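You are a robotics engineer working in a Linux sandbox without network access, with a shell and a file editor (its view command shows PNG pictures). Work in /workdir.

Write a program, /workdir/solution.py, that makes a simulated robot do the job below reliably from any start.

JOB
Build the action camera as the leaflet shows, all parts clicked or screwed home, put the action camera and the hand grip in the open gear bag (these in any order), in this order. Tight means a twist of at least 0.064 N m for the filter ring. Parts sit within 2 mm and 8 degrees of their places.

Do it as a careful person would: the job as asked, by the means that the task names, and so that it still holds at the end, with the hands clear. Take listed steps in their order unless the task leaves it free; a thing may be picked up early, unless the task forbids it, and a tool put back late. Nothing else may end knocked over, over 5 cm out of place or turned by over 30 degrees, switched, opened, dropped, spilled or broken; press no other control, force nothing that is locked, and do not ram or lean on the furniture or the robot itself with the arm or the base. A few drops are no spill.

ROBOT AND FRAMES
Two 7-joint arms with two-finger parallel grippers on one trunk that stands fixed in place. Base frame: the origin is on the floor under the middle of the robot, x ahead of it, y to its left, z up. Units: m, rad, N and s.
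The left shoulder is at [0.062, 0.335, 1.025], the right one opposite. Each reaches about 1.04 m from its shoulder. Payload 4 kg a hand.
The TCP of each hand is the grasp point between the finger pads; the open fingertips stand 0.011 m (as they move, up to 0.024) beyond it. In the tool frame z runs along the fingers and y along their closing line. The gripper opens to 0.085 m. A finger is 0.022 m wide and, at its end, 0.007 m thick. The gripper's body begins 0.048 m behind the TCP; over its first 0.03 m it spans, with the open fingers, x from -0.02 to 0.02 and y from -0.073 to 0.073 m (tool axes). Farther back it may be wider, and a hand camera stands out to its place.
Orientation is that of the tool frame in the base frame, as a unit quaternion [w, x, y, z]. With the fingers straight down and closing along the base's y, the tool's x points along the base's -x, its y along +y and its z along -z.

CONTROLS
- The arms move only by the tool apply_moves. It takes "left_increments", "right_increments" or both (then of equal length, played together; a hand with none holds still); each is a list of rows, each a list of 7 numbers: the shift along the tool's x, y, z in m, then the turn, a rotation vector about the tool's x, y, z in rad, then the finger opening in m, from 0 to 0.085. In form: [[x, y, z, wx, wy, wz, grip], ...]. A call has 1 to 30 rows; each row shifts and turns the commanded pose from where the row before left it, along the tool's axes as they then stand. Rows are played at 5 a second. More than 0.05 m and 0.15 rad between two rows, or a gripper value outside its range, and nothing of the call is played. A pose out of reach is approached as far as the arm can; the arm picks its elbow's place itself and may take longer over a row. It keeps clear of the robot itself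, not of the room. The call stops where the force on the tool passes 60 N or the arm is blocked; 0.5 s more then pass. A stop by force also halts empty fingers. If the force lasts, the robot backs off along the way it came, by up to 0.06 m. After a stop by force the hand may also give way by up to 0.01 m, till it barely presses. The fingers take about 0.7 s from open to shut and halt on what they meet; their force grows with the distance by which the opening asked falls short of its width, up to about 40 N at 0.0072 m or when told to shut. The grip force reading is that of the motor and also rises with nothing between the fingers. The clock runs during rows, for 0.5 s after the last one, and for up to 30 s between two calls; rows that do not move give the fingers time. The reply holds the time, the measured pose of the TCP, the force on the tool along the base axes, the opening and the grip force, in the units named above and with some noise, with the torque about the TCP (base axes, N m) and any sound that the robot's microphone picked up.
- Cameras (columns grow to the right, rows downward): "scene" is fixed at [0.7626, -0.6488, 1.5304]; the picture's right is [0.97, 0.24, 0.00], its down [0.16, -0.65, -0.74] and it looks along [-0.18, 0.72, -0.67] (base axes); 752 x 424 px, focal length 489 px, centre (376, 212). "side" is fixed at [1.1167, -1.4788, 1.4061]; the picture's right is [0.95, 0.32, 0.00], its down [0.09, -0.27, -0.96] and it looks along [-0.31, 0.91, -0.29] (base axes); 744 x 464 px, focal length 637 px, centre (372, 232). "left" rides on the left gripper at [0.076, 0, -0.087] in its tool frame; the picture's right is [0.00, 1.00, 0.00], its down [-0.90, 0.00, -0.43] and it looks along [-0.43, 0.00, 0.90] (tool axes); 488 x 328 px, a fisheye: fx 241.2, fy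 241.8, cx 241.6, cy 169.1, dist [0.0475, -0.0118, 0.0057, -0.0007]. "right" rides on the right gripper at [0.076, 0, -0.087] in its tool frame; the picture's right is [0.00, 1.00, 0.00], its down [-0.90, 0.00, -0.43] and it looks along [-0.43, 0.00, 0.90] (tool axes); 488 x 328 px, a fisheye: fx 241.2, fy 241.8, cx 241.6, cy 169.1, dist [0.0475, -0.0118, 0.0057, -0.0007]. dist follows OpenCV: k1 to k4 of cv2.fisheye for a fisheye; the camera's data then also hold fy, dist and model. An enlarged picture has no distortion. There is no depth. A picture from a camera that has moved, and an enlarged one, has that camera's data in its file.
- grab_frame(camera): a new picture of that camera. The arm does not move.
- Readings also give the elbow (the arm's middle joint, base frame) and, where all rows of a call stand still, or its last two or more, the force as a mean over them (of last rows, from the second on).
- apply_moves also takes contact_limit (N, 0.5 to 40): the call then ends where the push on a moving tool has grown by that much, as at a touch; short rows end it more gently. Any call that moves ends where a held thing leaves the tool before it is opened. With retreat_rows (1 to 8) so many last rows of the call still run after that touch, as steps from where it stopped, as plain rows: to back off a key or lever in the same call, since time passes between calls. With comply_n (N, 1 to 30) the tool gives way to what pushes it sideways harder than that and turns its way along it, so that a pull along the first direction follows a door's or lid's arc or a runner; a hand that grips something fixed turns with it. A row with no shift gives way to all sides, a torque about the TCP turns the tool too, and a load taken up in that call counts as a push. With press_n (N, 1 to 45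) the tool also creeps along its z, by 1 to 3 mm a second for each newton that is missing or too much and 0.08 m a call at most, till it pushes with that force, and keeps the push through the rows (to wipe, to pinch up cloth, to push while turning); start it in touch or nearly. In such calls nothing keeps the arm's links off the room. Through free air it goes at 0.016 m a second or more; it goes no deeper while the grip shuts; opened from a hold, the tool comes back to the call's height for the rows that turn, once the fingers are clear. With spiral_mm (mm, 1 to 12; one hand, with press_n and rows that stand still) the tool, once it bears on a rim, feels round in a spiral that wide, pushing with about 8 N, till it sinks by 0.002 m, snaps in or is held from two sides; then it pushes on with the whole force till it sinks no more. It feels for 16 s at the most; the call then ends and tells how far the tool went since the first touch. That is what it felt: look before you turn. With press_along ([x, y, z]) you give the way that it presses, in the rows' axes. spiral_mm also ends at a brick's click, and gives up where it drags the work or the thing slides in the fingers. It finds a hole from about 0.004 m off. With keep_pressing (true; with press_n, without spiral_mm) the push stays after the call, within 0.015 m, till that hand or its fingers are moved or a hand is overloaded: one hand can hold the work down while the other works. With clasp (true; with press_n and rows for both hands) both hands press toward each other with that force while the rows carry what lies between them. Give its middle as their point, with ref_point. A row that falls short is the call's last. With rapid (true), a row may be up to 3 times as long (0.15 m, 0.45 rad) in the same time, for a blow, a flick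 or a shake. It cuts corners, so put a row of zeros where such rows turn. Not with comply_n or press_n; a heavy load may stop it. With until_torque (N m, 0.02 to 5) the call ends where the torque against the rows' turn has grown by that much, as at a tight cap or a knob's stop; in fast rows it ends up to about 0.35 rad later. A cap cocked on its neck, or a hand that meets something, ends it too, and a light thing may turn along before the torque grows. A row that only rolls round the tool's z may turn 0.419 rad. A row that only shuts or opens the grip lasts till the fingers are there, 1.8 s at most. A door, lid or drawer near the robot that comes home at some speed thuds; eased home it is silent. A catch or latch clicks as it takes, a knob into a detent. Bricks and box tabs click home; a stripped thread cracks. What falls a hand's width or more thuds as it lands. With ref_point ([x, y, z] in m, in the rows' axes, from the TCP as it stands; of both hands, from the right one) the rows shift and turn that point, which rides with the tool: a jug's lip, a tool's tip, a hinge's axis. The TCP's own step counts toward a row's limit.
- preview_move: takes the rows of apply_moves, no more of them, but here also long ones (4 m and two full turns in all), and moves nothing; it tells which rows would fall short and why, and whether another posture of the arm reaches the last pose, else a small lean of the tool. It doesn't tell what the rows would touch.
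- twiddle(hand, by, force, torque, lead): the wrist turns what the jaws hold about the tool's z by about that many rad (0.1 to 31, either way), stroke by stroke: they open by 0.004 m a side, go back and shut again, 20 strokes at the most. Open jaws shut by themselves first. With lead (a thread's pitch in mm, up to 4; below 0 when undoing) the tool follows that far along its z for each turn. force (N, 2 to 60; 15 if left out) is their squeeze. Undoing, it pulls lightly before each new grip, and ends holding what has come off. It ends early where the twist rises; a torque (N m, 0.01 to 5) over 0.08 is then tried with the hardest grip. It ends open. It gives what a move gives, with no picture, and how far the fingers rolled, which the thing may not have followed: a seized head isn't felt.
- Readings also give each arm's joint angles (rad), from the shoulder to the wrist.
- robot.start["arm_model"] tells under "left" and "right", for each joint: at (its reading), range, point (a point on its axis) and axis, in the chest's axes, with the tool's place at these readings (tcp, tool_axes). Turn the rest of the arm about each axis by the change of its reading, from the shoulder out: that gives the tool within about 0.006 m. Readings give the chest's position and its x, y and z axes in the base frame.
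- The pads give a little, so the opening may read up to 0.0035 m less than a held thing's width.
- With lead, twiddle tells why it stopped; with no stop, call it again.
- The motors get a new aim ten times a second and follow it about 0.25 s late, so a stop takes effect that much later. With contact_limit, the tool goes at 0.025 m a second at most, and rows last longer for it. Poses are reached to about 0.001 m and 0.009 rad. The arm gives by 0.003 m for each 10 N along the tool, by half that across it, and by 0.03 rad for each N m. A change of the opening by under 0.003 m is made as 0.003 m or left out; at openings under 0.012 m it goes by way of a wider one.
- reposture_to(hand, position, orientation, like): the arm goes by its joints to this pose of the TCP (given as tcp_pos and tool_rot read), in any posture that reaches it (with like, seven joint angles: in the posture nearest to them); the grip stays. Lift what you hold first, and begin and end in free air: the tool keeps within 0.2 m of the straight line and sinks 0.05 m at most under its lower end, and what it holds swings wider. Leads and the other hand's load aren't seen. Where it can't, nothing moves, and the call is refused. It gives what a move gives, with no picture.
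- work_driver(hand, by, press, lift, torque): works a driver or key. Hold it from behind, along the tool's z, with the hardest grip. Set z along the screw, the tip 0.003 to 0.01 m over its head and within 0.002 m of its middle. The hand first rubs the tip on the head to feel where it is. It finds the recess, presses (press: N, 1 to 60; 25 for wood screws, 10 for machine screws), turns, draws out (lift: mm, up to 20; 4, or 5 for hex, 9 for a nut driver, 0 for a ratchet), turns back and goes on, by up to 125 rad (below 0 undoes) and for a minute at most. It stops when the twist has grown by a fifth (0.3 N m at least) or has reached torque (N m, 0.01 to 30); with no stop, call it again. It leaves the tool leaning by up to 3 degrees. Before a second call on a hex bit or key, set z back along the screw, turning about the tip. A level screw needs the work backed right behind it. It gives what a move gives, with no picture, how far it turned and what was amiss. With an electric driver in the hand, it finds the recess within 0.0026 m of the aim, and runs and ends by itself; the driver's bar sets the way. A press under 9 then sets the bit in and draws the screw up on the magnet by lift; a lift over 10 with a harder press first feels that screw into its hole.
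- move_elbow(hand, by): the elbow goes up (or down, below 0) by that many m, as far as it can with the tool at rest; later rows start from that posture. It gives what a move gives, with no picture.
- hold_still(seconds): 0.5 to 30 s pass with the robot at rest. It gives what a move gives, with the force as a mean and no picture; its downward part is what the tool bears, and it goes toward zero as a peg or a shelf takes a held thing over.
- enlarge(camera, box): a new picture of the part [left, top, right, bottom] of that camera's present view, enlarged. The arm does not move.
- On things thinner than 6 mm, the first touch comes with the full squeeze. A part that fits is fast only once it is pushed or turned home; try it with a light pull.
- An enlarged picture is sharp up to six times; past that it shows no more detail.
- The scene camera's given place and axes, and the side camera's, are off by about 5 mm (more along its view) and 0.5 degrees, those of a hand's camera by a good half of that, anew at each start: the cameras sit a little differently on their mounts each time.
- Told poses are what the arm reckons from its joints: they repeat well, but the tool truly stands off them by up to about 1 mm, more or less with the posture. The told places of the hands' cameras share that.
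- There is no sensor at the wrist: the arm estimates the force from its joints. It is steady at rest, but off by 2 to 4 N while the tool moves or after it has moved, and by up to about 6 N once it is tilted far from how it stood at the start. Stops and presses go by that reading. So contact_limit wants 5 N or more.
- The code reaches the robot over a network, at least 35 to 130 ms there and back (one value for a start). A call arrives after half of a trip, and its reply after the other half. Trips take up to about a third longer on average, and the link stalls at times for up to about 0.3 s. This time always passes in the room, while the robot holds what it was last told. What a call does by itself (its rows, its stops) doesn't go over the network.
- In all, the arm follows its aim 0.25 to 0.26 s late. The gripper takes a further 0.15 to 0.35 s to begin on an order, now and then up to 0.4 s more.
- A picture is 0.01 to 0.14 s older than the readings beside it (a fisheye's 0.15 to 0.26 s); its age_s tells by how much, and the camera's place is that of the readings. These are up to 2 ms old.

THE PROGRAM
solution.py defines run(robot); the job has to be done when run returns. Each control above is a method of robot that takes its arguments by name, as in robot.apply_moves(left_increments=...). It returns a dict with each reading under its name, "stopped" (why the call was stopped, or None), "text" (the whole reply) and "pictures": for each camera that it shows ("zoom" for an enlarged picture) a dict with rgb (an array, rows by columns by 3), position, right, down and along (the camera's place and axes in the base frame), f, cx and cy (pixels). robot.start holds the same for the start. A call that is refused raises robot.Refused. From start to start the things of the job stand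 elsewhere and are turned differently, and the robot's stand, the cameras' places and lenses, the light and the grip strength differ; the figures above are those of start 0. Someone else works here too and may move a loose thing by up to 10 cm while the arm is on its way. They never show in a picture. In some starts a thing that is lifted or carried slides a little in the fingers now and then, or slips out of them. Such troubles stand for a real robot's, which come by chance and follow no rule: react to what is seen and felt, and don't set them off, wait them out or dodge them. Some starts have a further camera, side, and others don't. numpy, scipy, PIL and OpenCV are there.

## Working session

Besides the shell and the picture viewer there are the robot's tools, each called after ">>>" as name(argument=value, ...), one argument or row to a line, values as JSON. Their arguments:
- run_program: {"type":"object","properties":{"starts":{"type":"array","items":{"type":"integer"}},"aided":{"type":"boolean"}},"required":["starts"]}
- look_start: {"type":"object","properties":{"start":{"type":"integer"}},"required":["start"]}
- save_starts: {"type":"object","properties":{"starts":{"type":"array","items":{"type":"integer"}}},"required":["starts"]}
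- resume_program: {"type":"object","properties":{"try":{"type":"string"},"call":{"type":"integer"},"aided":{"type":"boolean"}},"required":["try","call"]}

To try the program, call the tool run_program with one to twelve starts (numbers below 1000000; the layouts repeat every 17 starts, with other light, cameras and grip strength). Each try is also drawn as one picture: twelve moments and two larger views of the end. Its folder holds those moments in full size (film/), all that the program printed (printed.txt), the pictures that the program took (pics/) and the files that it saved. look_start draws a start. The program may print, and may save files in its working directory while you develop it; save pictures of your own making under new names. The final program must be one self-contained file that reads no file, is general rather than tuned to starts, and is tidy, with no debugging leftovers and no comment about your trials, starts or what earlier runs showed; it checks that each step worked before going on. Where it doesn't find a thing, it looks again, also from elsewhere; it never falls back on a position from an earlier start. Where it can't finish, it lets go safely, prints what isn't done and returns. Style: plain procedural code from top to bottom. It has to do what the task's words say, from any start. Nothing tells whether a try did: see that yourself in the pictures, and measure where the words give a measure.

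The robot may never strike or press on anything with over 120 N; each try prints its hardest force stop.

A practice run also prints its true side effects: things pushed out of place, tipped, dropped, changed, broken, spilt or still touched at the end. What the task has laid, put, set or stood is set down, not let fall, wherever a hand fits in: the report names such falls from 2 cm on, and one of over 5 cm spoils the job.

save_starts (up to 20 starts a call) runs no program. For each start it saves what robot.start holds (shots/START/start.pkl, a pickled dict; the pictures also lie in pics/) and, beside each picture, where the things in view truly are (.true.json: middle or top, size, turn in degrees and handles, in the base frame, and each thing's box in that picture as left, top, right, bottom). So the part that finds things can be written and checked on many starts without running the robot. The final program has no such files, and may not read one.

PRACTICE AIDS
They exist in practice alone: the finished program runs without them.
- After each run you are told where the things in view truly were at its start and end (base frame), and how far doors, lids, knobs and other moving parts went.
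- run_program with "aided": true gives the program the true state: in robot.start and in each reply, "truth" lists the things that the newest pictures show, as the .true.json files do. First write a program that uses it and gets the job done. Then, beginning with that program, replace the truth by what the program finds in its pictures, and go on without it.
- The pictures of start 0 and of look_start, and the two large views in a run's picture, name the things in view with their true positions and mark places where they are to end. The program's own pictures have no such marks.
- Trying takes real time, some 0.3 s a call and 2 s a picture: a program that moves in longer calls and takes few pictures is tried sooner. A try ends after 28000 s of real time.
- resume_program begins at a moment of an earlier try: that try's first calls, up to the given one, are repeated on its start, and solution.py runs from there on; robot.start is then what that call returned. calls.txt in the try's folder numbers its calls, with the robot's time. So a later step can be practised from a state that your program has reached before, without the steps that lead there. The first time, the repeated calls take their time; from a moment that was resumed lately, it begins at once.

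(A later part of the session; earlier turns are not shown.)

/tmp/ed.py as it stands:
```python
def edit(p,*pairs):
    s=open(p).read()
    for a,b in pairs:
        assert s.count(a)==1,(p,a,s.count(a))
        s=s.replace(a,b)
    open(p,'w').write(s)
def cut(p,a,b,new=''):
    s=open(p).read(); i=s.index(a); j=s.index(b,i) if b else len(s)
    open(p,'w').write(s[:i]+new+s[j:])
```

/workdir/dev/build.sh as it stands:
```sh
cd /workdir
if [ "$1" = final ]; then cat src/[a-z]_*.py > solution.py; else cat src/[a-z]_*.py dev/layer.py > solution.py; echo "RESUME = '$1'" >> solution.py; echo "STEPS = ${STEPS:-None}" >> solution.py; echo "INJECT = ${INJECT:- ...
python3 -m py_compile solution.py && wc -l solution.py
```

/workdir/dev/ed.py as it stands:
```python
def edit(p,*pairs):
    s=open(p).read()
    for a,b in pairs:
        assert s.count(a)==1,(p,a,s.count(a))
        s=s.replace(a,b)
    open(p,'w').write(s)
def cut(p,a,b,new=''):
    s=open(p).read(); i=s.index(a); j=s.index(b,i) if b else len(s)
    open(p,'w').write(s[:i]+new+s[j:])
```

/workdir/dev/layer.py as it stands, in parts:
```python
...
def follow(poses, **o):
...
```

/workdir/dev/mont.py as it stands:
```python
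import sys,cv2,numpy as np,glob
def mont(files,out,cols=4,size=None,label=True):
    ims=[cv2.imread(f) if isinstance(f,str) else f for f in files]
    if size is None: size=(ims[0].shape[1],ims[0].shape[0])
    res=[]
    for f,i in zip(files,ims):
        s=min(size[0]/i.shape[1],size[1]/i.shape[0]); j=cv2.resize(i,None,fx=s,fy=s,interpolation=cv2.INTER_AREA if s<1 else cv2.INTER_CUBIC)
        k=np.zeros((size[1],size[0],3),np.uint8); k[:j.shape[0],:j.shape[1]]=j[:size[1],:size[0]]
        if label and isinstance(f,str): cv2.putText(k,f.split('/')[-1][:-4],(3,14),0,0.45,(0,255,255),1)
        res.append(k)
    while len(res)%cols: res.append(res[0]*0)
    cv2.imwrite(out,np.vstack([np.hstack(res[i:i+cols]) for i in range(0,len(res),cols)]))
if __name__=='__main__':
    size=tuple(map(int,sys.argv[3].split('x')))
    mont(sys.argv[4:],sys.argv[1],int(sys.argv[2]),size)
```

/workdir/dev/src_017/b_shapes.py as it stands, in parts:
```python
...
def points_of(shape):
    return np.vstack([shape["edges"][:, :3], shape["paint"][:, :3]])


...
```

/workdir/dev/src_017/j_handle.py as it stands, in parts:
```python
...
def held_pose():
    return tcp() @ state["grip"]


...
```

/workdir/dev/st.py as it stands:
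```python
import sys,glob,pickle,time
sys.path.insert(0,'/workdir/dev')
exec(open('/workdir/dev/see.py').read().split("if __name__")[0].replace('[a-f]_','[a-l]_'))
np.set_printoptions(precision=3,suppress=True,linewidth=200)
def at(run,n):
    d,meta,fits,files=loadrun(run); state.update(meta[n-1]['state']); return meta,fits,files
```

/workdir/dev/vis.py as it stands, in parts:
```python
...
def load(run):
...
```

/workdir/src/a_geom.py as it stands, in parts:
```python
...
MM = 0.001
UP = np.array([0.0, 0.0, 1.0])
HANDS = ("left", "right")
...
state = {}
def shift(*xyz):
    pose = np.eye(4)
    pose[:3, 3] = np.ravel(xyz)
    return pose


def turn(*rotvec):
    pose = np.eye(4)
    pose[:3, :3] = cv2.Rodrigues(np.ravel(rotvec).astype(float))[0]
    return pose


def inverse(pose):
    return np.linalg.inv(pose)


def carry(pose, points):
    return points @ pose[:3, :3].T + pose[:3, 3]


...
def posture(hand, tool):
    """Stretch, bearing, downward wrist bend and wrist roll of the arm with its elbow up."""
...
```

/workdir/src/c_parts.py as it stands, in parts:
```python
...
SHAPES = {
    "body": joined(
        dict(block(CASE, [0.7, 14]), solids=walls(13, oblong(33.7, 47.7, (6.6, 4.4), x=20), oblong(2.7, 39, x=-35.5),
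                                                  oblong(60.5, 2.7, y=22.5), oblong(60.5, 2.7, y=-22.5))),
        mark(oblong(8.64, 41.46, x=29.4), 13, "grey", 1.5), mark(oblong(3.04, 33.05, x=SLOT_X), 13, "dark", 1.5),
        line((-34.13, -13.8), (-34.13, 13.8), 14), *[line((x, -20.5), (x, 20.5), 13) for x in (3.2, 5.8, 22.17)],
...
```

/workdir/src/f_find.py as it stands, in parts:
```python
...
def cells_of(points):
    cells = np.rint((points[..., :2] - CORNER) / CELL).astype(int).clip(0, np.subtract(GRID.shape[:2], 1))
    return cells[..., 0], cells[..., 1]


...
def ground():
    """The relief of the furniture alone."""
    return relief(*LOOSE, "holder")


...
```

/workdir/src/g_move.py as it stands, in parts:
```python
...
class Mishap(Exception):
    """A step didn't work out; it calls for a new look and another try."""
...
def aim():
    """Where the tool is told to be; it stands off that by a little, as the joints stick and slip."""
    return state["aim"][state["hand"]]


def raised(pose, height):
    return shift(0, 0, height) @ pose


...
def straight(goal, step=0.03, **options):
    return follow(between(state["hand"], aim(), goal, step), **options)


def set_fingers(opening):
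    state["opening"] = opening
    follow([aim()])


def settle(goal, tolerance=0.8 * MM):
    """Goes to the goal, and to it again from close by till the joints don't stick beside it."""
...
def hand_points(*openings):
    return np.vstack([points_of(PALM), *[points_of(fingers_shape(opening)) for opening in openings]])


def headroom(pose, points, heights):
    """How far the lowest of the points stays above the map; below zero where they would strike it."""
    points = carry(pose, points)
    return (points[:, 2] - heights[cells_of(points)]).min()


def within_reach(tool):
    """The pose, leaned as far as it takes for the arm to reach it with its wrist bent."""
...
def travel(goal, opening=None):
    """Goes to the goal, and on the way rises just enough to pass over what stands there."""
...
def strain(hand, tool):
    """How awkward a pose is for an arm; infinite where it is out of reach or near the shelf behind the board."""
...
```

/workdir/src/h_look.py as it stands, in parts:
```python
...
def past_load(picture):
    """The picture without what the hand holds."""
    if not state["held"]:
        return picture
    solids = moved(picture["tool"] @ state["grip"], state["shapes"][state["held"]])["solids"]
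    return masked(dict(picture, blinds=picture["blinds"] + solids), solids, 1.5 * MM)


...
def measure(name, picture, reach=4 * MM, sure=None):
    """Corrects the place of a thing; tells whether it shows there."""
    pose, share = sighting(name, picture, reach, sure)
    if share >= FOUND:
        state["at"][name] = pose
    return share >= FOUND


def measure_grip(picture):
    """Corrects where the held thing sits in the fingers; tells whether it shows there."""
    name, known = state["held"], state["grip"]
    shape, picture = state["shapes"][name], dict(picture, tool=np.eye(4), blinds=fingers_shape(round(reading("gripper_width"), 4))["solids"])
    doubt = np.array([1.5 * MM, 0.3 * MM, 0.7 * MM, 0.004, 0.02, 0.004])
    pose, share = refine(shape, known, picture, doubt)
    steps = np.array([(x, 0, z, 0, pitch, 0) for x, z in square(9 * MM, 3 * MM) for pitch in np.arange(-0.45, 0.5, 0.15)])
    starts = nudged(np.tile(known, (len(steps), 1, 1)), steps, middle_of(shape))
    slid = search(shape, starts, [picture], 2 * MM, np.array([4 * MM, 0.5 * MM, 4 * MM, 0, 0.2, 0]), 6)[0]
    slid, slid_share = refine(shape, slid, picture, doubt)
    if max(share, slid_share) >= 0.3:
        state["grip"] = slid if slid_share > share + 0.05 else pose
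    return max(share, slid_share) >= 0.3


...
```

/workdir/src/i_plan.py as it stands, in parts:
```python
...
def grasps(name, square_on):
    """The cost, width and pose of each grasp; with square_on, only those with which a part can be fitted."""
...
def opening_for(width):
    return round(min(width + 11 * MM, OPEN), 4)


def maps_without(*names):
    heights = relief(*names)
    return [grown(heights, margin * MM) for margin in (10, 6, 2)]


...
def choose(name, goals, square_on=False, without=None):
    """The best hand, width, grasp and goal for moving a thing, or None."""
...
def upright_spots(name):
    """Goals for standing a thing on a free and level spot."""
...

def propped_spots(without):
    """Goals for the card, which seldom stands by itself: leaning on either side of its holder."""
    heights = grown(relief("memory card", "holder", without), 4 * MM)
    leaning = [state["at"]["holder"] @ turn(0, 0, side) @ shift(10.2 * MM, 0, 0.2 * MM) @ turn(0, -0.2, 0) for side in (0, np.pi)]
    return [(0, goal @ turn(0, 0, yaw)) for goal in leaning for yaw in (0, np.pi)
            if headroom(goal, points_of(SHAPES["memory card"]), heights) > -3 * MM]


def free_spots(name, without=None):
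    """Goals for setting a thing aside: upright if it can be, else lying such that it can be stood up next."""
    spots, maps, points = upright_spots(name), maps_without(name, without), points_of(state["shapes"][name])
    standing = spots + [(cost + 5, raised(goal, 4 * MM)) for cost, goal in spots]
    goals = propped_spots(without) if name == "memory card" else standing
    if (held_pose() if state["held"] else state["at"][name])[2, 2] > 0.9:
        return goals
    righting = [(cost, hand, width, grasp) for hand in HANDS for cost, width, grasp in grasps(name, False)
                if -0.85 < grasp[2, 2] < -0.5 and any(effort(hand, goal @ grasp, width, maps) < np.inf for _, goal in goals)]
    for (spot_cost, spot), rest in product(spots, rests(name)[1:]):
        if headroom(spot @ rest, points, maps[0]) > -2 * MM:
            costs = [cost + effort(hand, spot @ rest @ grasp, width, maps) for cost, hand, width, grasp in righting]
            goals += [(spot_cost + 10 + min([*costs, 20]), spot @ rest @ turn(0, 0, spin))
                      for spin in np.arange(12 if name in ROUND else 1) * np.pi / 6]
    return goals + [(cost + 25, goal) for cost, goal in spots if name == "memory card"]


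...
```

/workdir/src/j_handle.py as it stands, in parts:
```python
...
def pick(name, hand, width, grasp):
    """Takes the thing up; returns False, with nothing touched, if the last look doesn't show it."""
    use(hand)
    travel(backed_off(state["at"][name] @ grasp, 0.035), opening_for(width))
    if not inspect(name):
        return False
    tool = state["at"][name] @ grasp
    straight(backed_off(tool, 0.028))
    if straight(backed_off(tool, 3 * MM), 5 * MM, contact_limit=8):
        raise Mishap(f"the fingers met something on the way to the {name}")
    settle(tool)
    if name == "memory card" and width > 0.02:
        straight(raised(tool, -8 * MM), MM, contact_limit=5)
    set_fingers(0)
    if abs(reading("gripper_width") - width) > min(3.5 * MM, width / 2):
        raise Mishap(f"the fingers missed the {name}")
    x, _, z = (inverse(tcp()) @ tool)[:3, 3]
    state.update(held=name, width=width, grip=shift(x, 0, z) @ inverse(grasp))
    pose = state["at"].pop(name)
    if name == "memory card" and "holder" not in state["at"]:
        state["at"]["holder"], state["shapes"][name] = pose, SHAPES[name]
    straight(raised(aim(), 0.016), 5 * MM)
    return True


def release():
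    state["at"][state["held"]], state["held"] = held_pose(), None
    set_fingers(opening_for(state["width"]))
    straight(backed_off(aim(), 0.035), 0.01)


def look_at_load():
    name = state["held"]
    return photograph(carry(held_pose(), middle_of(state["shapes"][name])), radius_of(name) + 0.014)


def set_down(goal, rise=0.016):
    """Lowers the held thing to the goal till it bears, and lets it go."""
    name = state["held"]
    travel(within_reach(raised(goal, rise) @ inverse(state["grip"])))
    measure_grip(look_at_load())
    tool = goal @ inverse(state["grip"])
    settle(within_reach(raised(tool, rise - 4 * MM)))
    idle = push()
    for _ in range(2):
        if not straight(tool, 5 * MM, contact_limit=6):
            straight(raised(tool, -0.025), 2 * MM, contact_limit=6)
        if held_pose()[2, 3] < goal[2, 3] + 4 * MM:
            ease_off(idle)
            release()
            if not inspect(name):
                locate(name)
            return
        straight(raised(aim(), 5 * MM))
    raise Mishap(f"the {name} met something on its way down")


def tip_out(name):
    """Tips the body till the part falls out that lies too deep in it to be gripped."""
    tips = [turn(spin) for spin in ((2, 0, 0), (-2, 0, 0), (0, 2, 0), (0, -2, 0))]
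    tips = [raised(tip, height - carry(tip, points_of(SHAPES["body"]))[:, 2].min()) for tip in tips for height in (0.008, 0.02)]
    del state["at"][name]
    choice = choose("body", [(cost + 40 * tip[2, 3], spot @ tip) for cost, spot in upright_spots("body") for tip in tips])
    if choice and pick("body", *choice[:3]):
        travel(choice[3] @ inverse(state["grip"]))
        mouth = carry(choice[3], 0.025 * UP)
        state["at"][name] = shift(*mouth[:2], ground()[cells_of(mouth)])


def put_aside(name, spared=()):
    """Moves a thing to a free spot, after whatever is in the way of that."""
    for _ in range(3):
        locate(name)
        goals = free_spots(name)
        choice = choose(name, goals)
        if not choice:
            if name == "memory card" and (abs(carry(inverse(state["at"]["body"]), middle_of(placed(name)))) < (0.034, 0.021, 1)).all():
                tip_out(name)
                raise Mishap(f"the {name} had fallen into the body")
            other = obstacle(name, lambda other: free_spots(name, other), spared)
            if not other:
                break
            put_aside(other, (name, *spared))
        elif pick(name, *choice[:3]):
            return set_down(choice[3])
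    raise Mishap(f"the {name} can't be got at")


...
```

```bash
cd /workdir/dev; cat > bay3.py <<'EOF'
exec(open('/workdir/dev/st.py').read())
meta,fits,files=at('022_start71',18)
state['at'].pop('memory card',0)
maps=maps_without('body')
for c,w,g in grasps('body',False):
    p=np.arccos(-g[2,2])
    if 0.5<p<1.1:
        t=state['at']['body']@g
        print(round(w*1e3),round(p,2),g[2,3].round(4),[round(strain(h,t),1) for h in HANDS],[np.array(posture(h,t)).round(2) for h in HANDS],round(headroom(t,hand_points(w,opening_for(w)),maps[2])*1e3,1))
EOF
python3 bay3.py
```

```text
48 0.6 0.0237 [inf, inf] [array([ 0.67, -0.83,  1.56,  2.5 ]), array([0.48, 0.36, 0.3 , 2.18])] 1.6
48 0.6 0.0237 [inf, np.float64(1.5)] [array([ 0.47, -0.27,  0.33,  0.89]), array([0.71, 0.87, 1.74, 0.66])] 1.6
48 0.8 0.0213 [inf, inf] [array([ 0.71, -0.88,  1.9 ,  2.46]), array([0.47, 0.26, 0.15, 2.55])] 0.2
48 0.8 0.0248 [inf, inf] [array([ 0.71, -0.88,  1.9 ,  2.46]), array([0.47, 0.26, 0.16, 2.54])] 3.7
48 1.0 0.0179 [inf, inf] [array([ 0.75, -0.92,  2.34,  2.29]), array([0.47, 0.17, 0.03, 2.78])] -7.3
48 1.0 0.0214 [inf, inf] [array([ 0.75, -0.92,  2.34,  2.28]), array([0.47, 0.17, 0.04, 2.78])] -3.8
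48 0.8 0.0213 [inf, inf] [array([ 0.46, -0.17,  0.23,  0.55]), array([0.75, 0.92, 2.2 , 0.79])] -3.9
48 0.8 0.0248 [inf, inf] [array([ 0.46, -0.17,  0.24,  0.56]), array([0.75, 0.92, 2.21, 0.8 ])] -0.4
48 1.0 0.0179 [inf, inf] [array([ 0.46, -0.08,  0.18,  0.35]), array([0.79, 0.95, 2.36, 0.82])] -12.2
48 1.0 0.0214 [inf, inf] [array([ 0.46, -0.08,  0.18,  0.35]), array([0.79, 0.95, 2.36, 0.82])] -8.7
74 0.6 0.0185 [inf, inf] [array([ 0.71, -0.46,  1.81, -2.7 ]), array([0.73, 0.51, 1.95, 2.59])] 1.6
74 0.6 0.0185 [inf, inf] [array([ 0.41, -0.86, -0.07, -0.66]), array([0.45, 0.92, 0.05, 0.86])] -0.6
74 0.8 0.0169 [inf, inf] [array([ 0.75, -0.43,  2.27, -2.59]), array([0.77, 0.48, 2.25, 2.53])] 0.3
74 0.8 0.0204 [inf, inf] [array([ 0.75, -0.43,  2.27, -2.59]), array([0.77, 0.48, 2.26, 2.52])] 3.8
74 1.0 0.0145 [inf, inf] [array([ 0.8 , -0.41,  2.41, -2.56]), array([0.81, 0.46, 2.4 , 2.49])] -12.5
74 1.0 0.018 [inf, inf] [array([ 0.8 , -0.41,  2.42, -2.56]), array([0.81, 0.46, 2.41, 2.49])] -9.0
74 0.8 0.0169 [inf, inf] [array([ 0.38, -0.96, -0.36, -0.22]), array([ 0.42,  1.02, -0.21,  0.38])] -8.5
74 0.8 0.0204 [inf, inf] [array([ 0.38, -0.96, -0.35, -0.23]), array([ 0.42,  1.02, -0.2 ,  0.4 ])] -5.0
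74 1.0 0.0145 [inf, inf] [array([ 0.37, -1.05, -0.66, -0.01]), array([ 0.41,  1.1 , -0.48,  0.14])] -14.3
74 1.0 0.018 [inf, inf] [array([ 0.37, -1.05, -0.66, -0.01]), array([ 0.41,  1.1 , -0.47,  0.15])] -10.8
48 0.6 0.0237 [inf, inf] [array([ 0.47, -0.27,  0.33, -2.25]), array([ 0.71,  0.87,  1.74, -2.48])] 1.6
48 0.6 0.0237 [np.float64(1.0), inf] [array([ 0.67, -0.83,  1.56, -0.64]), array([ 0.48,  0.36,  0.3 , -0.97])] 1.6
48 0.8 0.0213 [inf, inf] [array([ 0.46, -0.17,  0.23, -2.59]), array([ 0.75,  0.92,  2.2 , -2.35])] -3.9
48 0.8 0.0248 [inf, inf] [array([ 0.46, -0.17,  0.24, -2.58]), array([ 0.75,  0.92,  2.21, -2.34])] -0.4
48 1.0 0.0179 [inf, inf] [array([ 0.46, -0.08,  0.18, -2.79]), array([ 0.79,  0.95,  2.36, -2.32])] -12.2
48 1.0 0.0214 [inf, inf] [array([ 0.46, -0.08,  0.18, -2.79]), array([ 0.79,  0.95,  2.36, -2.32])] -8.7
48 0.8 0.0213 [np.float64(1.9), inf] [array([ 0.71, -0.88,  1.9 , -0.68]), array([ 0.47,  0.26,  0.15, -0.59])] 0.2
48 0.8 0.0248 [np.float64(1.9), inf] [array([ 0.71, -0.88,  1.9 , -0.68]), array([ 0.47,  0.26,  0.16, -0.6 ])] 3.7
48 1.0 0.0179 [inf, inf] [array([ 0.75, -0.92,  2.34, -0.85]), array([ 0.47,  0.17,  0.03, -0.36])] -7.3
48 1.0 0.0214 [inf, inf] [array([ 0.75, -0.92,  2.34, -0.86]), array([ 0.47,  0.17,  0.04, -0.37])] -3.8
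74 0.6 0.0185 [inf, inf] [array([ 0.41, -0.86, -0.07,  2.48]), array([ 0.45,  0.92,  0.05, -2.29])] -0.6
74 0.6 0.0185 [np.float64(1.5), inf] [array([ 0.71, -0.46,  1.81,  0.44]), array([ 0.73,  0.51,  1.95, -0.55])] 1.6
74 0.8 0.0169 [inf, inf] [array([ 0.38, -0.96, -0.36,  2.92]), array([ 0.42,  1.02, -0.21, -2.76])] -8.5
74 0.8 0.0204 [inf, inf] [array([ 0.38, -0.96, -0.35,  2.91]), array([ 0.42,  1.02, -0.2 , -2.75])] -5.0
74 1.0 0.0145 [inf, inf] [array([ 0.37, -1.05, -0.66,  3.14]), array([ 0.41,  1.1 , -0.48, -3.  ])] -14.3
74 1.0 0.018 [inf, inf] [array([ 0.37, -1.05, -0.66,  3.13]), array([ 0.41,  1.1 , -0.47, -2.99])] -10.8
74 0.8 0.0169 [inf, inf] [array([ 0.75, -0.43,  2.27,  0.55]), array([ 0.77,  0.48,  2.25, -0.61])] 0.3
74 0.8 0.0204 [inf, inf] [array([ 0.75, -0.43,  2.27,  0.55]), array([ 0.77,  0.48,  2.26, -0.62])] 3.8
74 1.0 0.0145 [inf, inf] [array([ 0.8 , -0.41,  2.41,  0.58]), array([ 0.81,  0.46,  2.4 , -0.65])] -13.5
74 1.0 0.018 [inf, inf] [array([ 0.8 , -0.41,  2.42,  0.59]), array([ 0.81,  0.46,  2.41, -0.65])] -10.0
```

```bash
cd /workdir; cat > /tmp/e.py <<'EOF'
exec(open('/workdir/dev/ed.py').read())
cut('/workdir/src/j_handle.py','def tip_out(name):','def put_aside(','''def tip_out(name):
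    """Tips the body and jerks it back, so that the part falls out that lies too deep in it to be gripped."""
    tips = [turn(angle * axis) for angle in (1.6, 1.8) for axis in np.vstack([np.eye(3)[:2], -np.eye(3)[:2]])]
    tips = [raised(tip, height - carry(tip, points_of(SHAPES["body"]))[:, 2].min()) for tip in tips for height in (0.008, 0.02)]
    del state["at"][name]
    goals = [(cost + 40 * tip[2, 3] + 10 * tip[2, 2], spot @ tip) for cost, spot in upright_spots("body") for tip in tips]
    choice = choose("body", goals)
    if choice and pick("body", *choice[:3]):
        tool, mouth = choice[3] @ inverse(state["grip"]), carry(choice[3], 0.025 * UP)
        travel(tool)
        follow([shift(-0.03 * choice[3][:3, 2]) @ tool] * 3)
        state["at"][name] = shift(*mouth[:2], ground()[cells_of(mouth)])


''')
EOF
python3 /tmp/e.py; STEPS=1 sh dev/build.sh /workdir/runs/020_start71/state_64.pkl
```

```text
1835 solution.py
```

>>> resume_program(
  try="020_start71",
  call=64,
  aided=true,
)

```text
start 71: the program ran to its end; ended at 1081 s after 333 calls; force stops 0; side effects: none; picture: runs/023_start71/film.png
truly, at the start (base frame, m): action camera middle [0.651, -0.074, 0.756], turned -71.0 degrees; memory card middle [0.58, 0.053, 0.761], turned -46.0 degrees; camera battery middle [0.465, 0.065, 0.761], turned 126.0 degrees; lens module middle [0.584, -0.001, 0.767], turned 13.0 degrees; front cover middle [0.732, -0.127, 0.76], turned 19.0 degrees; filter ring middle [0.663, -0.167, 0.754], turned -46.0 degrees; lens cap middle [0.727, -0.233, 0.754], turned -46.0 degrees; shutter cap middle [0.568, -0.093, 0.753], turned 102.0 degrees; open gear bag middle [0.69, 0.315, 0.794]; hand grip middle [0.423, 0.126, 0.789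], turned 1.0 degrees; small work board middle [0.639, -0.071, 0.749], turned -46.0 degrees
truly, at the end (base frame, m): action camera middle [0.513, 0.022, 0.756], turned 150.0 degrees; memory card middle [0.572, 0.062, 0.756], turned 134.0 degrees; camera battery middle [0.464, 0.065, 0.761], turned 126.0 degrees; lens module middle [0.583, 0.0, 0.767], turned 13.0 degrees; front cover middle [0.732, -0.126, 0.76], turned 19.0 degrees; filter ring middle [0.662, -0.167, 0.754], turned -46.0 degrees; lens cap middle [0.726, -0.232, 0.754], turned -46.0 degrees; shutter cap middle [0.567, -0.093, 0.753], turned 102.0 degrees; open gear bag middle [0.69, 0.315, 0.794]; hand grip middle [0.423, 0.126, 0.789], turned 1.0 degrees; cabin door lever middle [0.644, 0.66, 1.021], turned to -0.0 degrees (shut 0.0, open 40.0)
truly, parts that move: cabin door lever turns from 0 (shut) to 40 (open) degrees: -0 at the start, -0 to -0 on the way, -0 at the end
memory card: the memory card had fallen into the body
memory card: the fingers missed the memory card
memory card: the fingers missed the memory card
memory card: the fingers missed the memory card
memory card: the fingers missed the memory card
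memory card: the fingers missed the memory card
not done: fit the memory card
calls 333 pics 101 time 1080.7 cpu 191 rss 264
```

```bash
cd /workdir; cut -c1-200 runs/023_start71/log.txt | grep -v "settle\|find_\|survey" | sed -n 14,120p
```

```text
[21] 188s    TRUTH moved memory card [0.51, 0.039, 0.766] -> [0.511, 0.039, 0.754] -179.0 90
[21] 188s    guard <514.8,21.5,771.1 y0.1 t7.0> F [0.4, 0.2, 2.3] Tz 0.12 w 0.0739 
[22] 189s    guard STOP <514.8,21.7,771.0 y-0.0 t7.2> F [-0.3, 0.2, 2.5] Tz 0.17 w 0.0739 
[25] 192s    measure body pic6 = True <515.0,21.7,748.3 y-90.1 t0.1> d=[ 0.32 -0.06 -1.45] [0.87] 0.3s
[42] 239s  locate memory card =  <511.0,51.3,753.2 y91.4 t89.8> true [0.511, 0.039, 0.754] 175.0 90 [0.73, 0.64, 0.65, 0.78] 8.7s
[42] 239s  > put_aside memory card [memory card]
[50] 261s   locate memory card =  <511.4,50.3,753.1 y-69.4 t89.8> true [0.511, 0.039, 0.754] 175.0 90 [0.72, 0.65, 0.68, 0.76] 4.1s
[50] 261s   > pick body left 0.074 <0.0,7.9,18.5 y90.0 t34.4>
[54] 283s    measure body pic17 = True <514.9,22.6,749.0 y-90.0 t0.1> d=[-0.05  0.96  0.72] [0.87] 0.2s
[56] 285s    guard <522.9,22.4,770.0 y0.3 t34.4> F [-3.1, 0.3, 1.9] Tz 0.02 w 0.0851 
[59] 289s    TRUTH moved memory card [0.511, 0.039, 0.754] -> [0.51, 0.039, 0.771] 49.0 90
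[60] 294s   TRUTH moved memory card [0.51, 0.039, 0.771] -> [0.634, -0.07, 0.77] 30.0 90
[61] 295s   TRUTH moved memory card [0.634, -0.07, 0.77] -> [0.637, -0.068, 0.75] 113.0 90
[61] 295s   MISHAP the memory card had fallen into the body
[61] 295s  MISHAP the memory card had fallen into the body
[61] 295s > recover
[63] 296s  measure_grip pic18 = True d=[2.31 0.36 7.29] r=[-0.04 19.08  0.01] [0.5, 0.68] 0.2s
[63] 296s  > set_down <514.0,22.0,749.0 y150.0 t0.0>
[65] 306s   measure_grip pic19 = True d=[-9.15 -0.35 -2.16] r=[  0.02 -22.25   0.01] [0.35, 0.85] 0.3s
[67] 309s   guard <506.3,8.0,769.8 y-120.2 t31.2> F [-0.2, 0.0, 0.6] Tz 0.07 w 0.0739 
[68] 310s   guard STOP <506.3,7.9,769.7 y-120.1 t31.3> F [-0.4, -0.2, 1.3] Tz 0.08 w 0.0739 
[71] 313s   measure body pic20 = True <514.7,21.2,749.1 y149.7 t0.1> d=[ 0.51 -0.32 -0.14] [0.8] 0.3s
[80] 333s > fit memory card
[82] 352s  locate body =  <515.3,21.7,749.4 y149.6 t0.1> true [0.514, 0.021, 0.756] 150.0 0 [0.87] 0.6s
[91] 380s  locate memory card =  <632.8,-57.8,749.8 y20.4 t90.0> true [0.637, -0.068, 0.75] 130.0 90 [0.77, 0.77, 0.69, 0.72] 3.4s
[91] 380s  > put_aside memory card [memory card]
[98] 401s   locate memory card =  <633.0,-57.6,750.5 y146.7 t90.0> true [0.637, -0.068, 0.75] 130.0 90 [0.86, 0.87, 0.66, 0.73] 3.6s
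[98] 401s   > pick memory card right 0.032 <-24.4,0.0,27.6 y-0.0 t45.8>
[103] 420s    measure memory card pic32 = True <632.1,-58.2,749.8 y-52.9 t89.9> d=[-0.9  -0.59 -0.77] [0.76] 0.3s
[105] 423s    guard <645.8,-81.7,776.7 y-60.3 t44.2> F [0.2, -0.1, 0.6] Tz -0.1 w 0.0429 
[107] 426s    guard STOP <646.3,-81.9,772.6 y-60.2 t44.1> F [0.0, -0.9, 1.1] Tz -0.1 w 0.0429 
[109] 429s   > set_down <574.5,60.8,749.8 y-46.0 t11.5>
[111] 433s    measure_grip pic33 = True d=[-1.18 -0.5  13.71] r=[ 0.03 15.72 -0.04] [0.75, 0.91] 0.3s
[114] 437s    guard <566.0,68.9,799.0 y-46.2 t18.9> F [-0.8, 0.9, 2.2] Tz 0.25 w 0.032 in body [-31.32 -63.65   0.05]
[115] 439s    guard STOP <565.7,68.8,786.1 y-46.2 t18.8> F [-1.0, 1.2, 4.3] Tz 0.08 w 0.032 in body [-31.09 -63.5  -12.86]
[116] 440s    TRUTH moved memory card [0.575, 0.059, 0.76] -> [0.569, 0.065, 0.755] 134.0 65
[118] 442s    measure memory card pic34 = True <574.1,61.2,737.4 y-45.9 t11.4> d=[-0.23  0.46  0.67] [0.55] 0.2s
[126] 465s  locate memory card =  <563.3,72.6,749.7 y-46.1 t62.8> true [0.569, 0.065, 0.755] 134.0 65 [0.42, 0.95, 0.66, 0.93] 4.9s
[126] 465s  > put_aside memory card [memory card]
[133] 487s   locate memory card =  <563.3,72.4,749.9 y-45.9 t63.0> true [0.569, 0.065, 0.755] 134.0 65 [0.54, 0.99, 0.92, 0.78] 4.3s
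[133] 487s   > pick memory card right 0.032 <-24.4,0.0,27.6 y180.0 t45.8>
[137] 506s    measure memory card pic41 = True <562.0,72.5,749.4 y-45.4 t64.1> d=[-1.23  0.09 -0.51] [0.8] 0.3s
[139] 509s    guard <571.8,61.6,786.4 y134.5 t18.3> F [0.4, -0.8, 0.5] Tz 0.06 w 0.0436 
[141] 512s    guard <571.4,62.1,774.8 y134.5 t18.3> F [-0.3, 0.2, 2.2] Tz 0.03 w 0.0436 
[143] 515s   > set_down <574.5,60.8,749.8 y-46.0 t11.5>
[145] 518s    measure_grip pic42 = True d=[-0.4   0.03 -0.17] r=[-0.04  1.28  0.08] [0.78, 0.79] 0.2s
[147] 521s    guard <565.5,69.7,776.0 y134.1 t35.5> F [-2.4, 1.4, 4.3] Tz 0.35 w 0.032 in body [-31.09 -63.38   0.43]
[148] 522s    guard STOP <565.4,71.0,775.4 y134.1 t35.5> F [-2.6, 1.7, 3.3] Tz 0.31 w 0.032 in body [-30.34 -64.45  -0.18]
[151] 524s    measure memory card pic43 = False <574.1,61.9,749.4 y-46.1 t11.6> d=[0. 0. 0.] [0.23] 0.3s
[158] 541s    locate memory card =  <568.4,68.5,749.6 y-45.7 t52.9> true [0.573, 0.061, 0.756] 134.0 55 [0.75, 0.88, 0.75, 0.82] 4.5s
[165] 563s  locate memory card =  <568.2,68.6,749.7 y134.1 t52.9> true [0.573, 0.061, 0.756] 134.0 55 [0.41, 0.89, 0.81, 0.73] 4.4s
[165] 563s  > put_aside memory card [memory card]
[172] 583s   locate memory card =  <568.4,68.5,749.4 y-45.8 t52.9> true [0.573, 0.061, 0.756] 134.0 55 [0.82, 0.87, 0.83, 0.71] 4.5s
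[172] 583s   > pick memory card right 0.032 <-24.4,0.0,27.6 y180.0 t45.8>
[174] 589s    measure memory card pic53 = True <566.6,68.1,749.6 y-44.7 t53.3> d=[-1.75 -0.43  0.22] [0.81] 0.3s
[176] 592s    guard <571.4,61.9,788.7 y134.8 t7.3> F [-0.1, -0.7, 1.4] Tz 0.1 w 0.0429 
[178] 595s    guard <571.4,62.6,778.7 y134.8 t7.3> F [-1.6, 0.2, 2.0] Tz 0.02 w 0.0429 
[179] 597s    MISHAP the fingers missed the memory card
[179] 597s   MISHAP the fingers missed the memory card
[179] 597s  MISHAP the fingers missed the memory card
[179] 597s > recover
[190] 620s > fit memory card
[192] 637s  locate body =  <514.9,20.7,749.3 y149.7 t0.0> true [0.513, 0.021, 0.756] 150.0 0 [0.91] 0.7s
[199] 655s  locate memory card =  <567.8,68.1,750.3 y-45.7 t53.0> true [0.573, 0.061, 0.756] 134.0 55 [0.4, 0.9, 0.9, 0.87] 4.9s
[199] 655s  > put_aside memory card [memory card]
[206] 678s   locate memory card =  <567.8,68.2,750.3 y-45.7 t53.4> true [0.573, 0.061, 0.756] 134.0 55 [0.18, 0.92, 0.9, 0.86] 4.8s
[206] 678s   > pick memory card right 0.032 <-24.4,0.0,27.6 y180.0 t45.8>
[210] 697s    measure memory card pic65 = True <566.0,68.3,748.5 y-45.8 t53.6> d=[-1.74  0.1  -1.75] [0.88] 0.3s
[212] 700s    guard <570.7,62.4,787.7 y134.2 t7.5> F [-2.2, -0.4, 1.7] Tz 0.14 w 0.0429 
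[214] 703s    guard <571.4,62.4,776.7 y134.2 t8.0> F [-0.7, -0.3, 1.8] Tz 0.1 w 0.0429 
[215] 704s    MISHAP the fingers missed the memory card
[215] 704s   MISHAP the fingers missed the memory card
[215] 704s  MISHAP the fingers missed the memory card
[215] 704s > recover
[226] 727s > fit memory card
[228] 749s  locate body =  <514.9,20.9,749.2 y149.7 t0.0> true [0.513, 0.021, 0.756] 150.0 0 [0.92] 0.7s
[237] 776s  locate memory card =  <568.7,67.7,747.0 y-41.5 t54.8> true [0.573, 0.061, 0.756] 134.0 55 [0.26, 0.85, 0.9, 0.86] 4.7s
[237] 776s  > put_aside memory card [memory card]
[245] 808s   JOINTS apply_moves left [ 3.06 -0.78  2.41  1.81  0.96  0.58 -2.81] [ 0.47 -0.45  0.4   2.03]
[246] 808s   locate memory card =  <567.3,68.8,749.3 y-44.7 t54.3> true [0.573, 0.061, 0.756] 134.0 55 [0.8, 0.89, 0.9, 0.87] 4.8s
[246] 808s   > pick memory card right 0.032 <-24.4,0.0,27.6 y180.0 t45.8>
[250] 828s    measure memory card pic77 = True <566.1,68.1,748.7 y-45.2 t53.6> d=[-1.18 -0.74 -0.65] [0.86] 0.3s
[252] 830s    guard <572.2,62.1,787.6 y134.5 t7.8> F [-1.3, -1.8, 1.0] Tz 0.04 w 0.0436 
[254] 834s    guard <571.8,62.3,776.5 y134.5 t7.8> F [-1.4, -2.3, 1.2] Tz 0.06 w 0.0436 
[255] 835s    MISHAP the fingers missed the memory card
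[255] 835s   MISHAP the fingers missed the memory card
[255] 835s  MISHAP the fingers missed the memory card
[255] 835s > recover
[266] 858s > fit memory card
[268] 881s  locate body =  <512.9,21.7,749.2 y149.7 t0.0> true [0.513, 0.021, 0.756] 150.0 0 [0.91] 0.9s
[271] 891s  JOINTS apply_moves left [ 2.98 -1.41  1.47  1.6   1.53  1.58  1.15] [ 0.52 -0.53  0.7  -2.06]
[273] 898s  JOINTS apply_moves left [ 2.83 -1.38  1.5   1.79  1.61  1.45 -2.6 ] [ 0.48 -0.46  0.45  1.54]
[274] 901s  JOINTS apply_moves left [ 2.96 -1.79  1.01  1.82  1.96  1.99 -3.  ] [ 0.46 -0.44  0.39  2.01]
[275] 901s  locate memory card =  <567.1,69.2,749.8 y-45.7 t53.6> true [0.572, 0.062, 0.756] 134.0 55 [0.18, 0.92, 0.9, 0.87] 5.1s
[275] 901s  > put_aside memory card [memory card]
[276] 906s   JOINTS apply_moves left [ 2.82 -0.99  1.33  1.46  1.21  1.62 -2.86] [ 0.56 -0.44  1.04  2.04]
[277] 916s   JOINTS reposture_to left [-0.24 -0.08  0.01  1.76  0.    1.46  0.01] [0.47 0.24 1.46 0.01]
[284] 936s   locate memory card =  <567.5,68.5,750.3 y-45.8 t53.5> true [0.572, 0.062, 0.756] 134.0 55 [0.18, 0.92, 0.9, 0.87] 4.4s
[284] 936s   > pick memory card right 0.032 <-24.4,0.0,27.6 y180.0 t45.8>
[288] 955s    measure memory card pic89 = True <565.8,68.8,749.3 y-42.5 t52.9> d=[-1.7   0.34 -0.92] [0.78] 0.3s
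[290] 958s    guard <570.2,63.5,788.2 y135.3 t7.1> F [-0.3, 0.3, 0.6] Tz 0.06 w 0.0436 
[292] 961s    guard <570.2,63.0,777.3 y135.7 t7.3> F [0.5, 0.2, 1.7] Tz 0.1 w 0.0436 
[293] 963s    MISHAP the fingers missed the memory card
[293] 963s   MISHAP the fingers missed the memory card
[293] 963s  MISHAP the fingers missed the memory card
[293] 963s > recover
[304] 986s > fit memory card
```

```bash
cd /workdir; python3 dev/see.py 023_start71 4 420 32 33 33- 34 41 42 42- 43
```

```text
(no output)
```

View /tmp/v.png

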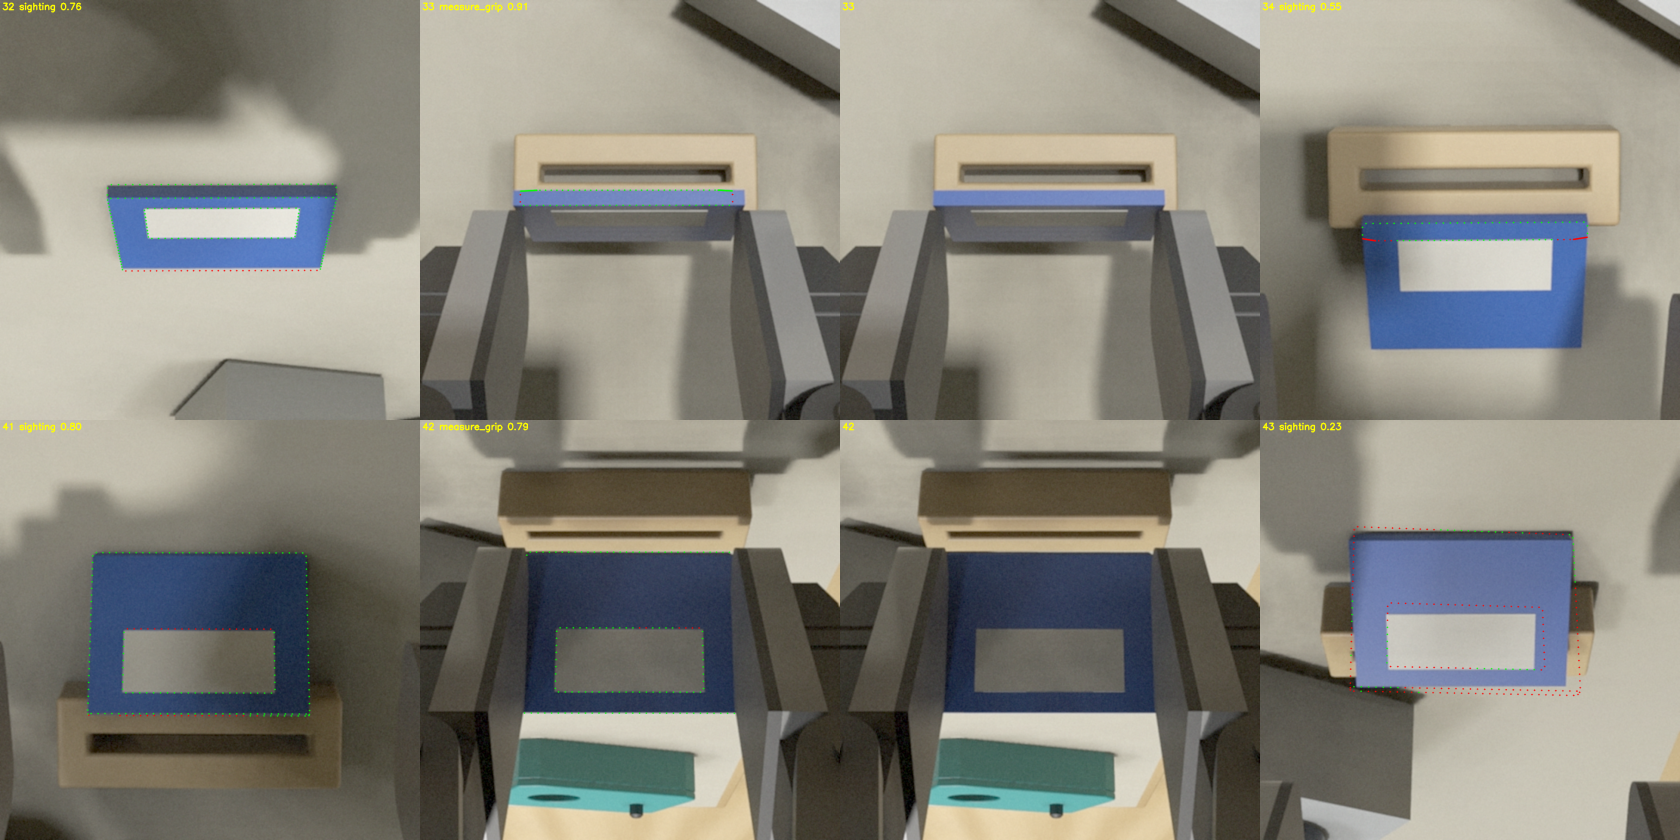

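```bash
cd /workdir; python3 - <<'EOF'
import pickle,glob,numpy as np
np.set_printoptions(precision=2,suppress=True,linewidth=200)
for d in sorted(glob.glob('runs/019*')+glob.glob('runs/02*')):
    try: J=pickle.load(open(d+'/joints.pkl','rb'))
    except Exception as e: continue
    j=np.array([x[2] for x in J]); print(d[5:],len(j),'max|j|',abs(j).max(0),'min j5',j[:,5].min().round(2), 'p95 j1',np.percentile(abs(j[:,1]),95).round(2))
EOF
```

```text
019_start52 228 max|j| [2.3  1.21 2.65 1.9  1.08 1.49 2.3 ] min j5 0.53 p95 j1 1.12
019_start53 116 max|j| [0.83 1.02 0.89 1.97 0.6  1.46 0.82] min j5 0.61 p95 j1 0.97
019_start56 395 max|j| [1.3  1.09 0.91 2.12 1.02 1.47 2.29] min j5 0.45 p95 j1 0.99
019_start57 417 max|j| [0.94 1.28 0.74 1.9  0.89 1.55 2.47] min j5 0.44 p95 j1 1.13
019_start58 236 max|j| [0.93 0.98 0.98 2.23 1.   1.46 1.7 ] min j5 0.51 p95 j1 0.96
019_start59 112 max|j| [1.5  1.12 1.09 1.92 0.79 1.58 0.67] min j5 0.61 p95 j1 1.1
019_start60 264 max|j| [2.5  1.16 2.61 1.92 0.96 1.5  1.5 ] min j5 0.61 p95 j1 1.1
019_start61 151 max|j| [0.98 1.19 1.19 1.91 0.92 1.46 1.15] min j5 0.61 p95 j1 1.16
019_start63 426 max|j| [1.2  1.52 0.74 2.1  0.79 1.68 2.27] min j5 0.42 p95 j1 1.22
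019_start64 469 max|j| [1.8  1.42 1.88 2.   1.1  1.83 2.58] min j5 0.39 p95 j1 1.26
019_start65 213 max|j| [0.67 1.15 0.72 1.91 0.88 1.52 1.73] min j5 0.61 p95 j1 1.08
019_start66 240 max|j| [2.39 1.24 2.38 1.91 1.61 1.68 2.6 ] min j5 0.57 p95 j1 1.18
020_start68 248 max|j| [2.28 1.61 2.72 1.9  1.89 1.83 2.9 ] min j5 0.43 p95 j1 1.28
020_start69 456 max|j| [1.51 1.42 1.11 2.17 1.35 1.96 2.46] min j5 0.35 p95 j1 1.13
020_start70 409 max|j| [1.18 1.16 1.27 2.23 1.21 1.66 2.4 ] min j5 0.38 p95 j1 0.99
020_start71 167 max|j| [2.47 1.26 2.81 1.91 1.38 1.83 2.74] min j5 0.35 p95 j1 1.12
020_start73 440 max|j| [1.35 1.45 1.18 2.08 1.09 1.66 2.36] min j5 0.54 p95 j1 1.08
020_start74 634 max|j| [1.85 1.49 2.   1.92 1.66 1.69 3.04] min j5 0.37 p95 j1 1.27
020_start75 405 max|j| [1.71 1.13 1.23 2.17 1.16 1.56 2.44] min j5 0.44 p95 j1 1.0
020_start76 796 max|j| [2.41 1.42 2.25 1.91 1.72 1.81 2.9 ] min j5 0.36 p95 j1 1.27
020_start77 423 max|j| [0.77 1.31 1.11 2.09 1.19 1.47 2.47] min j5 0.4 p95 j1 1.12
020_start79 454 max|j| [0.85 1.3  1.1  1.98 0.98 1.58 2.38] min j5 0.42 p95 j1 1.25
020_start80 862 max|j| [1.32 1.26 0.98 1.92 0.97 1.48 1.76] min j5 0.41 p95 j1 0.93
020_start82 121 max|j| [0.64 1.15 1.01 1.91 1.06 1.54 2.03] min j5 0.55 p95 j1 1.11
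021_start71 101 max|j| [0.91 1.02 0.88 1.91 1.07 1.46 2.  ] min j5 0.43 p95 j1 0.97
022_start71 112 max|j| [1.03 1.08 1.25 1.91 1.07 1.47 2.31] min j5 0.37 p95 j1 1.01
023_start71 232 max|j| [3.06 1.79 2.41 1.94 1.96 1.99 3.  ] min j5 0.36 p95 j1 1.35
```

```bash
cd /workdir; cat > /tmp/e.py <<'EOF'
exec(open('/workdir/dev/ed.py').read())
cut('/workdir/src/i_plan.py','def propped_spots(without):','def free_spots(')
edit('/workdir/src/i_plan.py',
('''    standing = spots + [(cost + 5, raised(goal, 4 * MM)) for cost, goal in spots]
    goals = propped_spots(without) if name == "memory card" else standing
''','''    if name == "memory card":
        goals = [(0, raised(state["at"]["holder"], 3 * MM) @ turn(0, 0, yaw)) for yaw in (0, np.pi)]
    else:
        goals = spots + [(cost + 5, raised(goal, 4 * MM)) for cost, goal in spots]
'''),
('''    """Goals for setting a thing aside: upright if it can be, else lying such that it can be stood up next."""
''','''    """Goals for setting a thing aside: upright if it can be, else lying such that it can be stood up next.
    The card seldom stands by itself, and goes back into its holder."""
'''))
edit('/workdir/src/j_handle.py',
('''        straight(raised(tool, -8 * MM), MM, contact_limit=5)
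''','''        set_fingers(width + 6 * MM)
        straight(raised(tool, -8 * MM), MM, contact_limit=5)
'''),
('''def set_down(goal, rise=0.016):
    """Lowers the held thing to the goal till it bears, and lets it go."""
    name = state["held"]
    travel(within_reach(raised(goal, rise) @ inverse(state["grip"])))
''','''def put_back(seat):
    """Lowers the card into its holder, feeling for the slot from side to side, and lets it go."""
    for sidestep in (0, 0, 1.2, -1.2, 2.4, -2.4, 3.6, -3.6):
        picture = look_at_load()
        measure_grip(picture)
        measure("holder", past_load(picture))
        tool = state["at"]["holder"] @ shift(sidestep * MM, 0, 0) @ seat @ inverse(state["grip"])
        settle(raised(tool, 9 * MM), 0.5 * MM)
        straight(tool, 2 * MM, contact_limit=5)
        if (held_pose() - state["at"]["holder"])[2, 3] < 6 * MM:
            return release()
        straight(raised(aim(), 7 * MM))
    raise Mishap("the memory card doesn't go into its holder")


def set_down(goal, rise=0.016):
    """Lowers the held thing to the goal till it bears, and lets it go."""
    name = state["held"]
    travel(within_reach(raised(goal, rise) @ inverse(state["grip"])))
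    if name == "memory card" and np.linalg.norm((goal - state["at"]["holder"])[:3, 3]) < 5 * MM:
        return put_back(inverse(state["at"]["holder"]) @ goal)
'''))
edit('/workdir/src/h_look.py',
('''slid if slid_share > share + 0.05 else pose''','''slid if slid_share > share + 0.05 + 12 * np.linalg.norm((slid - pose)[:3, 3]) else pose'''))
EOF
python3 /tmp/e.py; cat dev/plan2.py; cat dev/par.sh
```

```text
import sys,re
src_=open('/workdir/dev/plan1.py').read()
exec(src_[:src_.index('for run in RUNS')])
rng=np.random.default_rng(int(sys.argv[1]))
def drop(name,spin,xy):
    pts=carry(spin,points_of(SHAPES[name])); mid=(pts.min(0)+pts.max(0))/2
    pose=shift(xy[0]-mid[0],xy[1]-mid[1],0)@spin
    return raised(pose,-headroom(pose,points_of(SHAPES[name]),relief(name)))
for run in RUNS[int(sys.argv[1]):int(sys.argv[2])]:
    REC,T=pickle.load(open(run+'/rec.pkl','rb'))
    for name,k in (('memory card',1),('memory card',1),('memory card',2),('battery',1),('lens module',1),('shutter cap',1),('front cover',-1),('filter ring',-1),('lens cap',-1),('shutter cap',-1)):
        LOG=[]; t0=time.time()
        state.update(hand='right',held=None,fitted={},packed=[],shapes=dict(SHAPES))
        state['at']={'board':board_pose(T),'leaflet':leaf_pose(T)@shift(0,-0.096,0),'bag':bag_pose(T),**CL[run[-2:]]}
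        state['at']['holder']=state['at']['memory card']
        for n in list(SEATS)[:list(SEATS).index(name)]: del state['at'][n]
        try:
            place_body(name); LOG=[]
            if k<0: state['at']['body']=state['at']['body']
            u=rng.random(); xy=state['at'][name][:2,3]*u+(1-u)*state['at']['body'][:2,3]+rng.normal(0,0.02,2)
            state['at'][name]=drop(name,turn(0,0,rng.uniform(0,6.3))@(rests(name)[k] if k>0 else turn(np.pi,0,0)),xy); z=state['at'][name][2,3]
            goal=fetch(name,seats,square_on=True)
        except Mishap as m: LOG.append('FAIL '+str(m))
        print(int(run[-2:])%17,name[-4:],k,f'{z:.3f}',' | '.join(re.sub(r'\(.*,','(',l) for l in LOG),f'{time.time()-t0:.0f}s',flush=True)
(python3 $1 0 9 $2 $3 > /tmp/a.txt 2>&1 &  python3 $1 9 17 $2 $3 > /tmp/b.txt 2>&1; wait); cat /tmp/a.txt /tmp/b.txt
```

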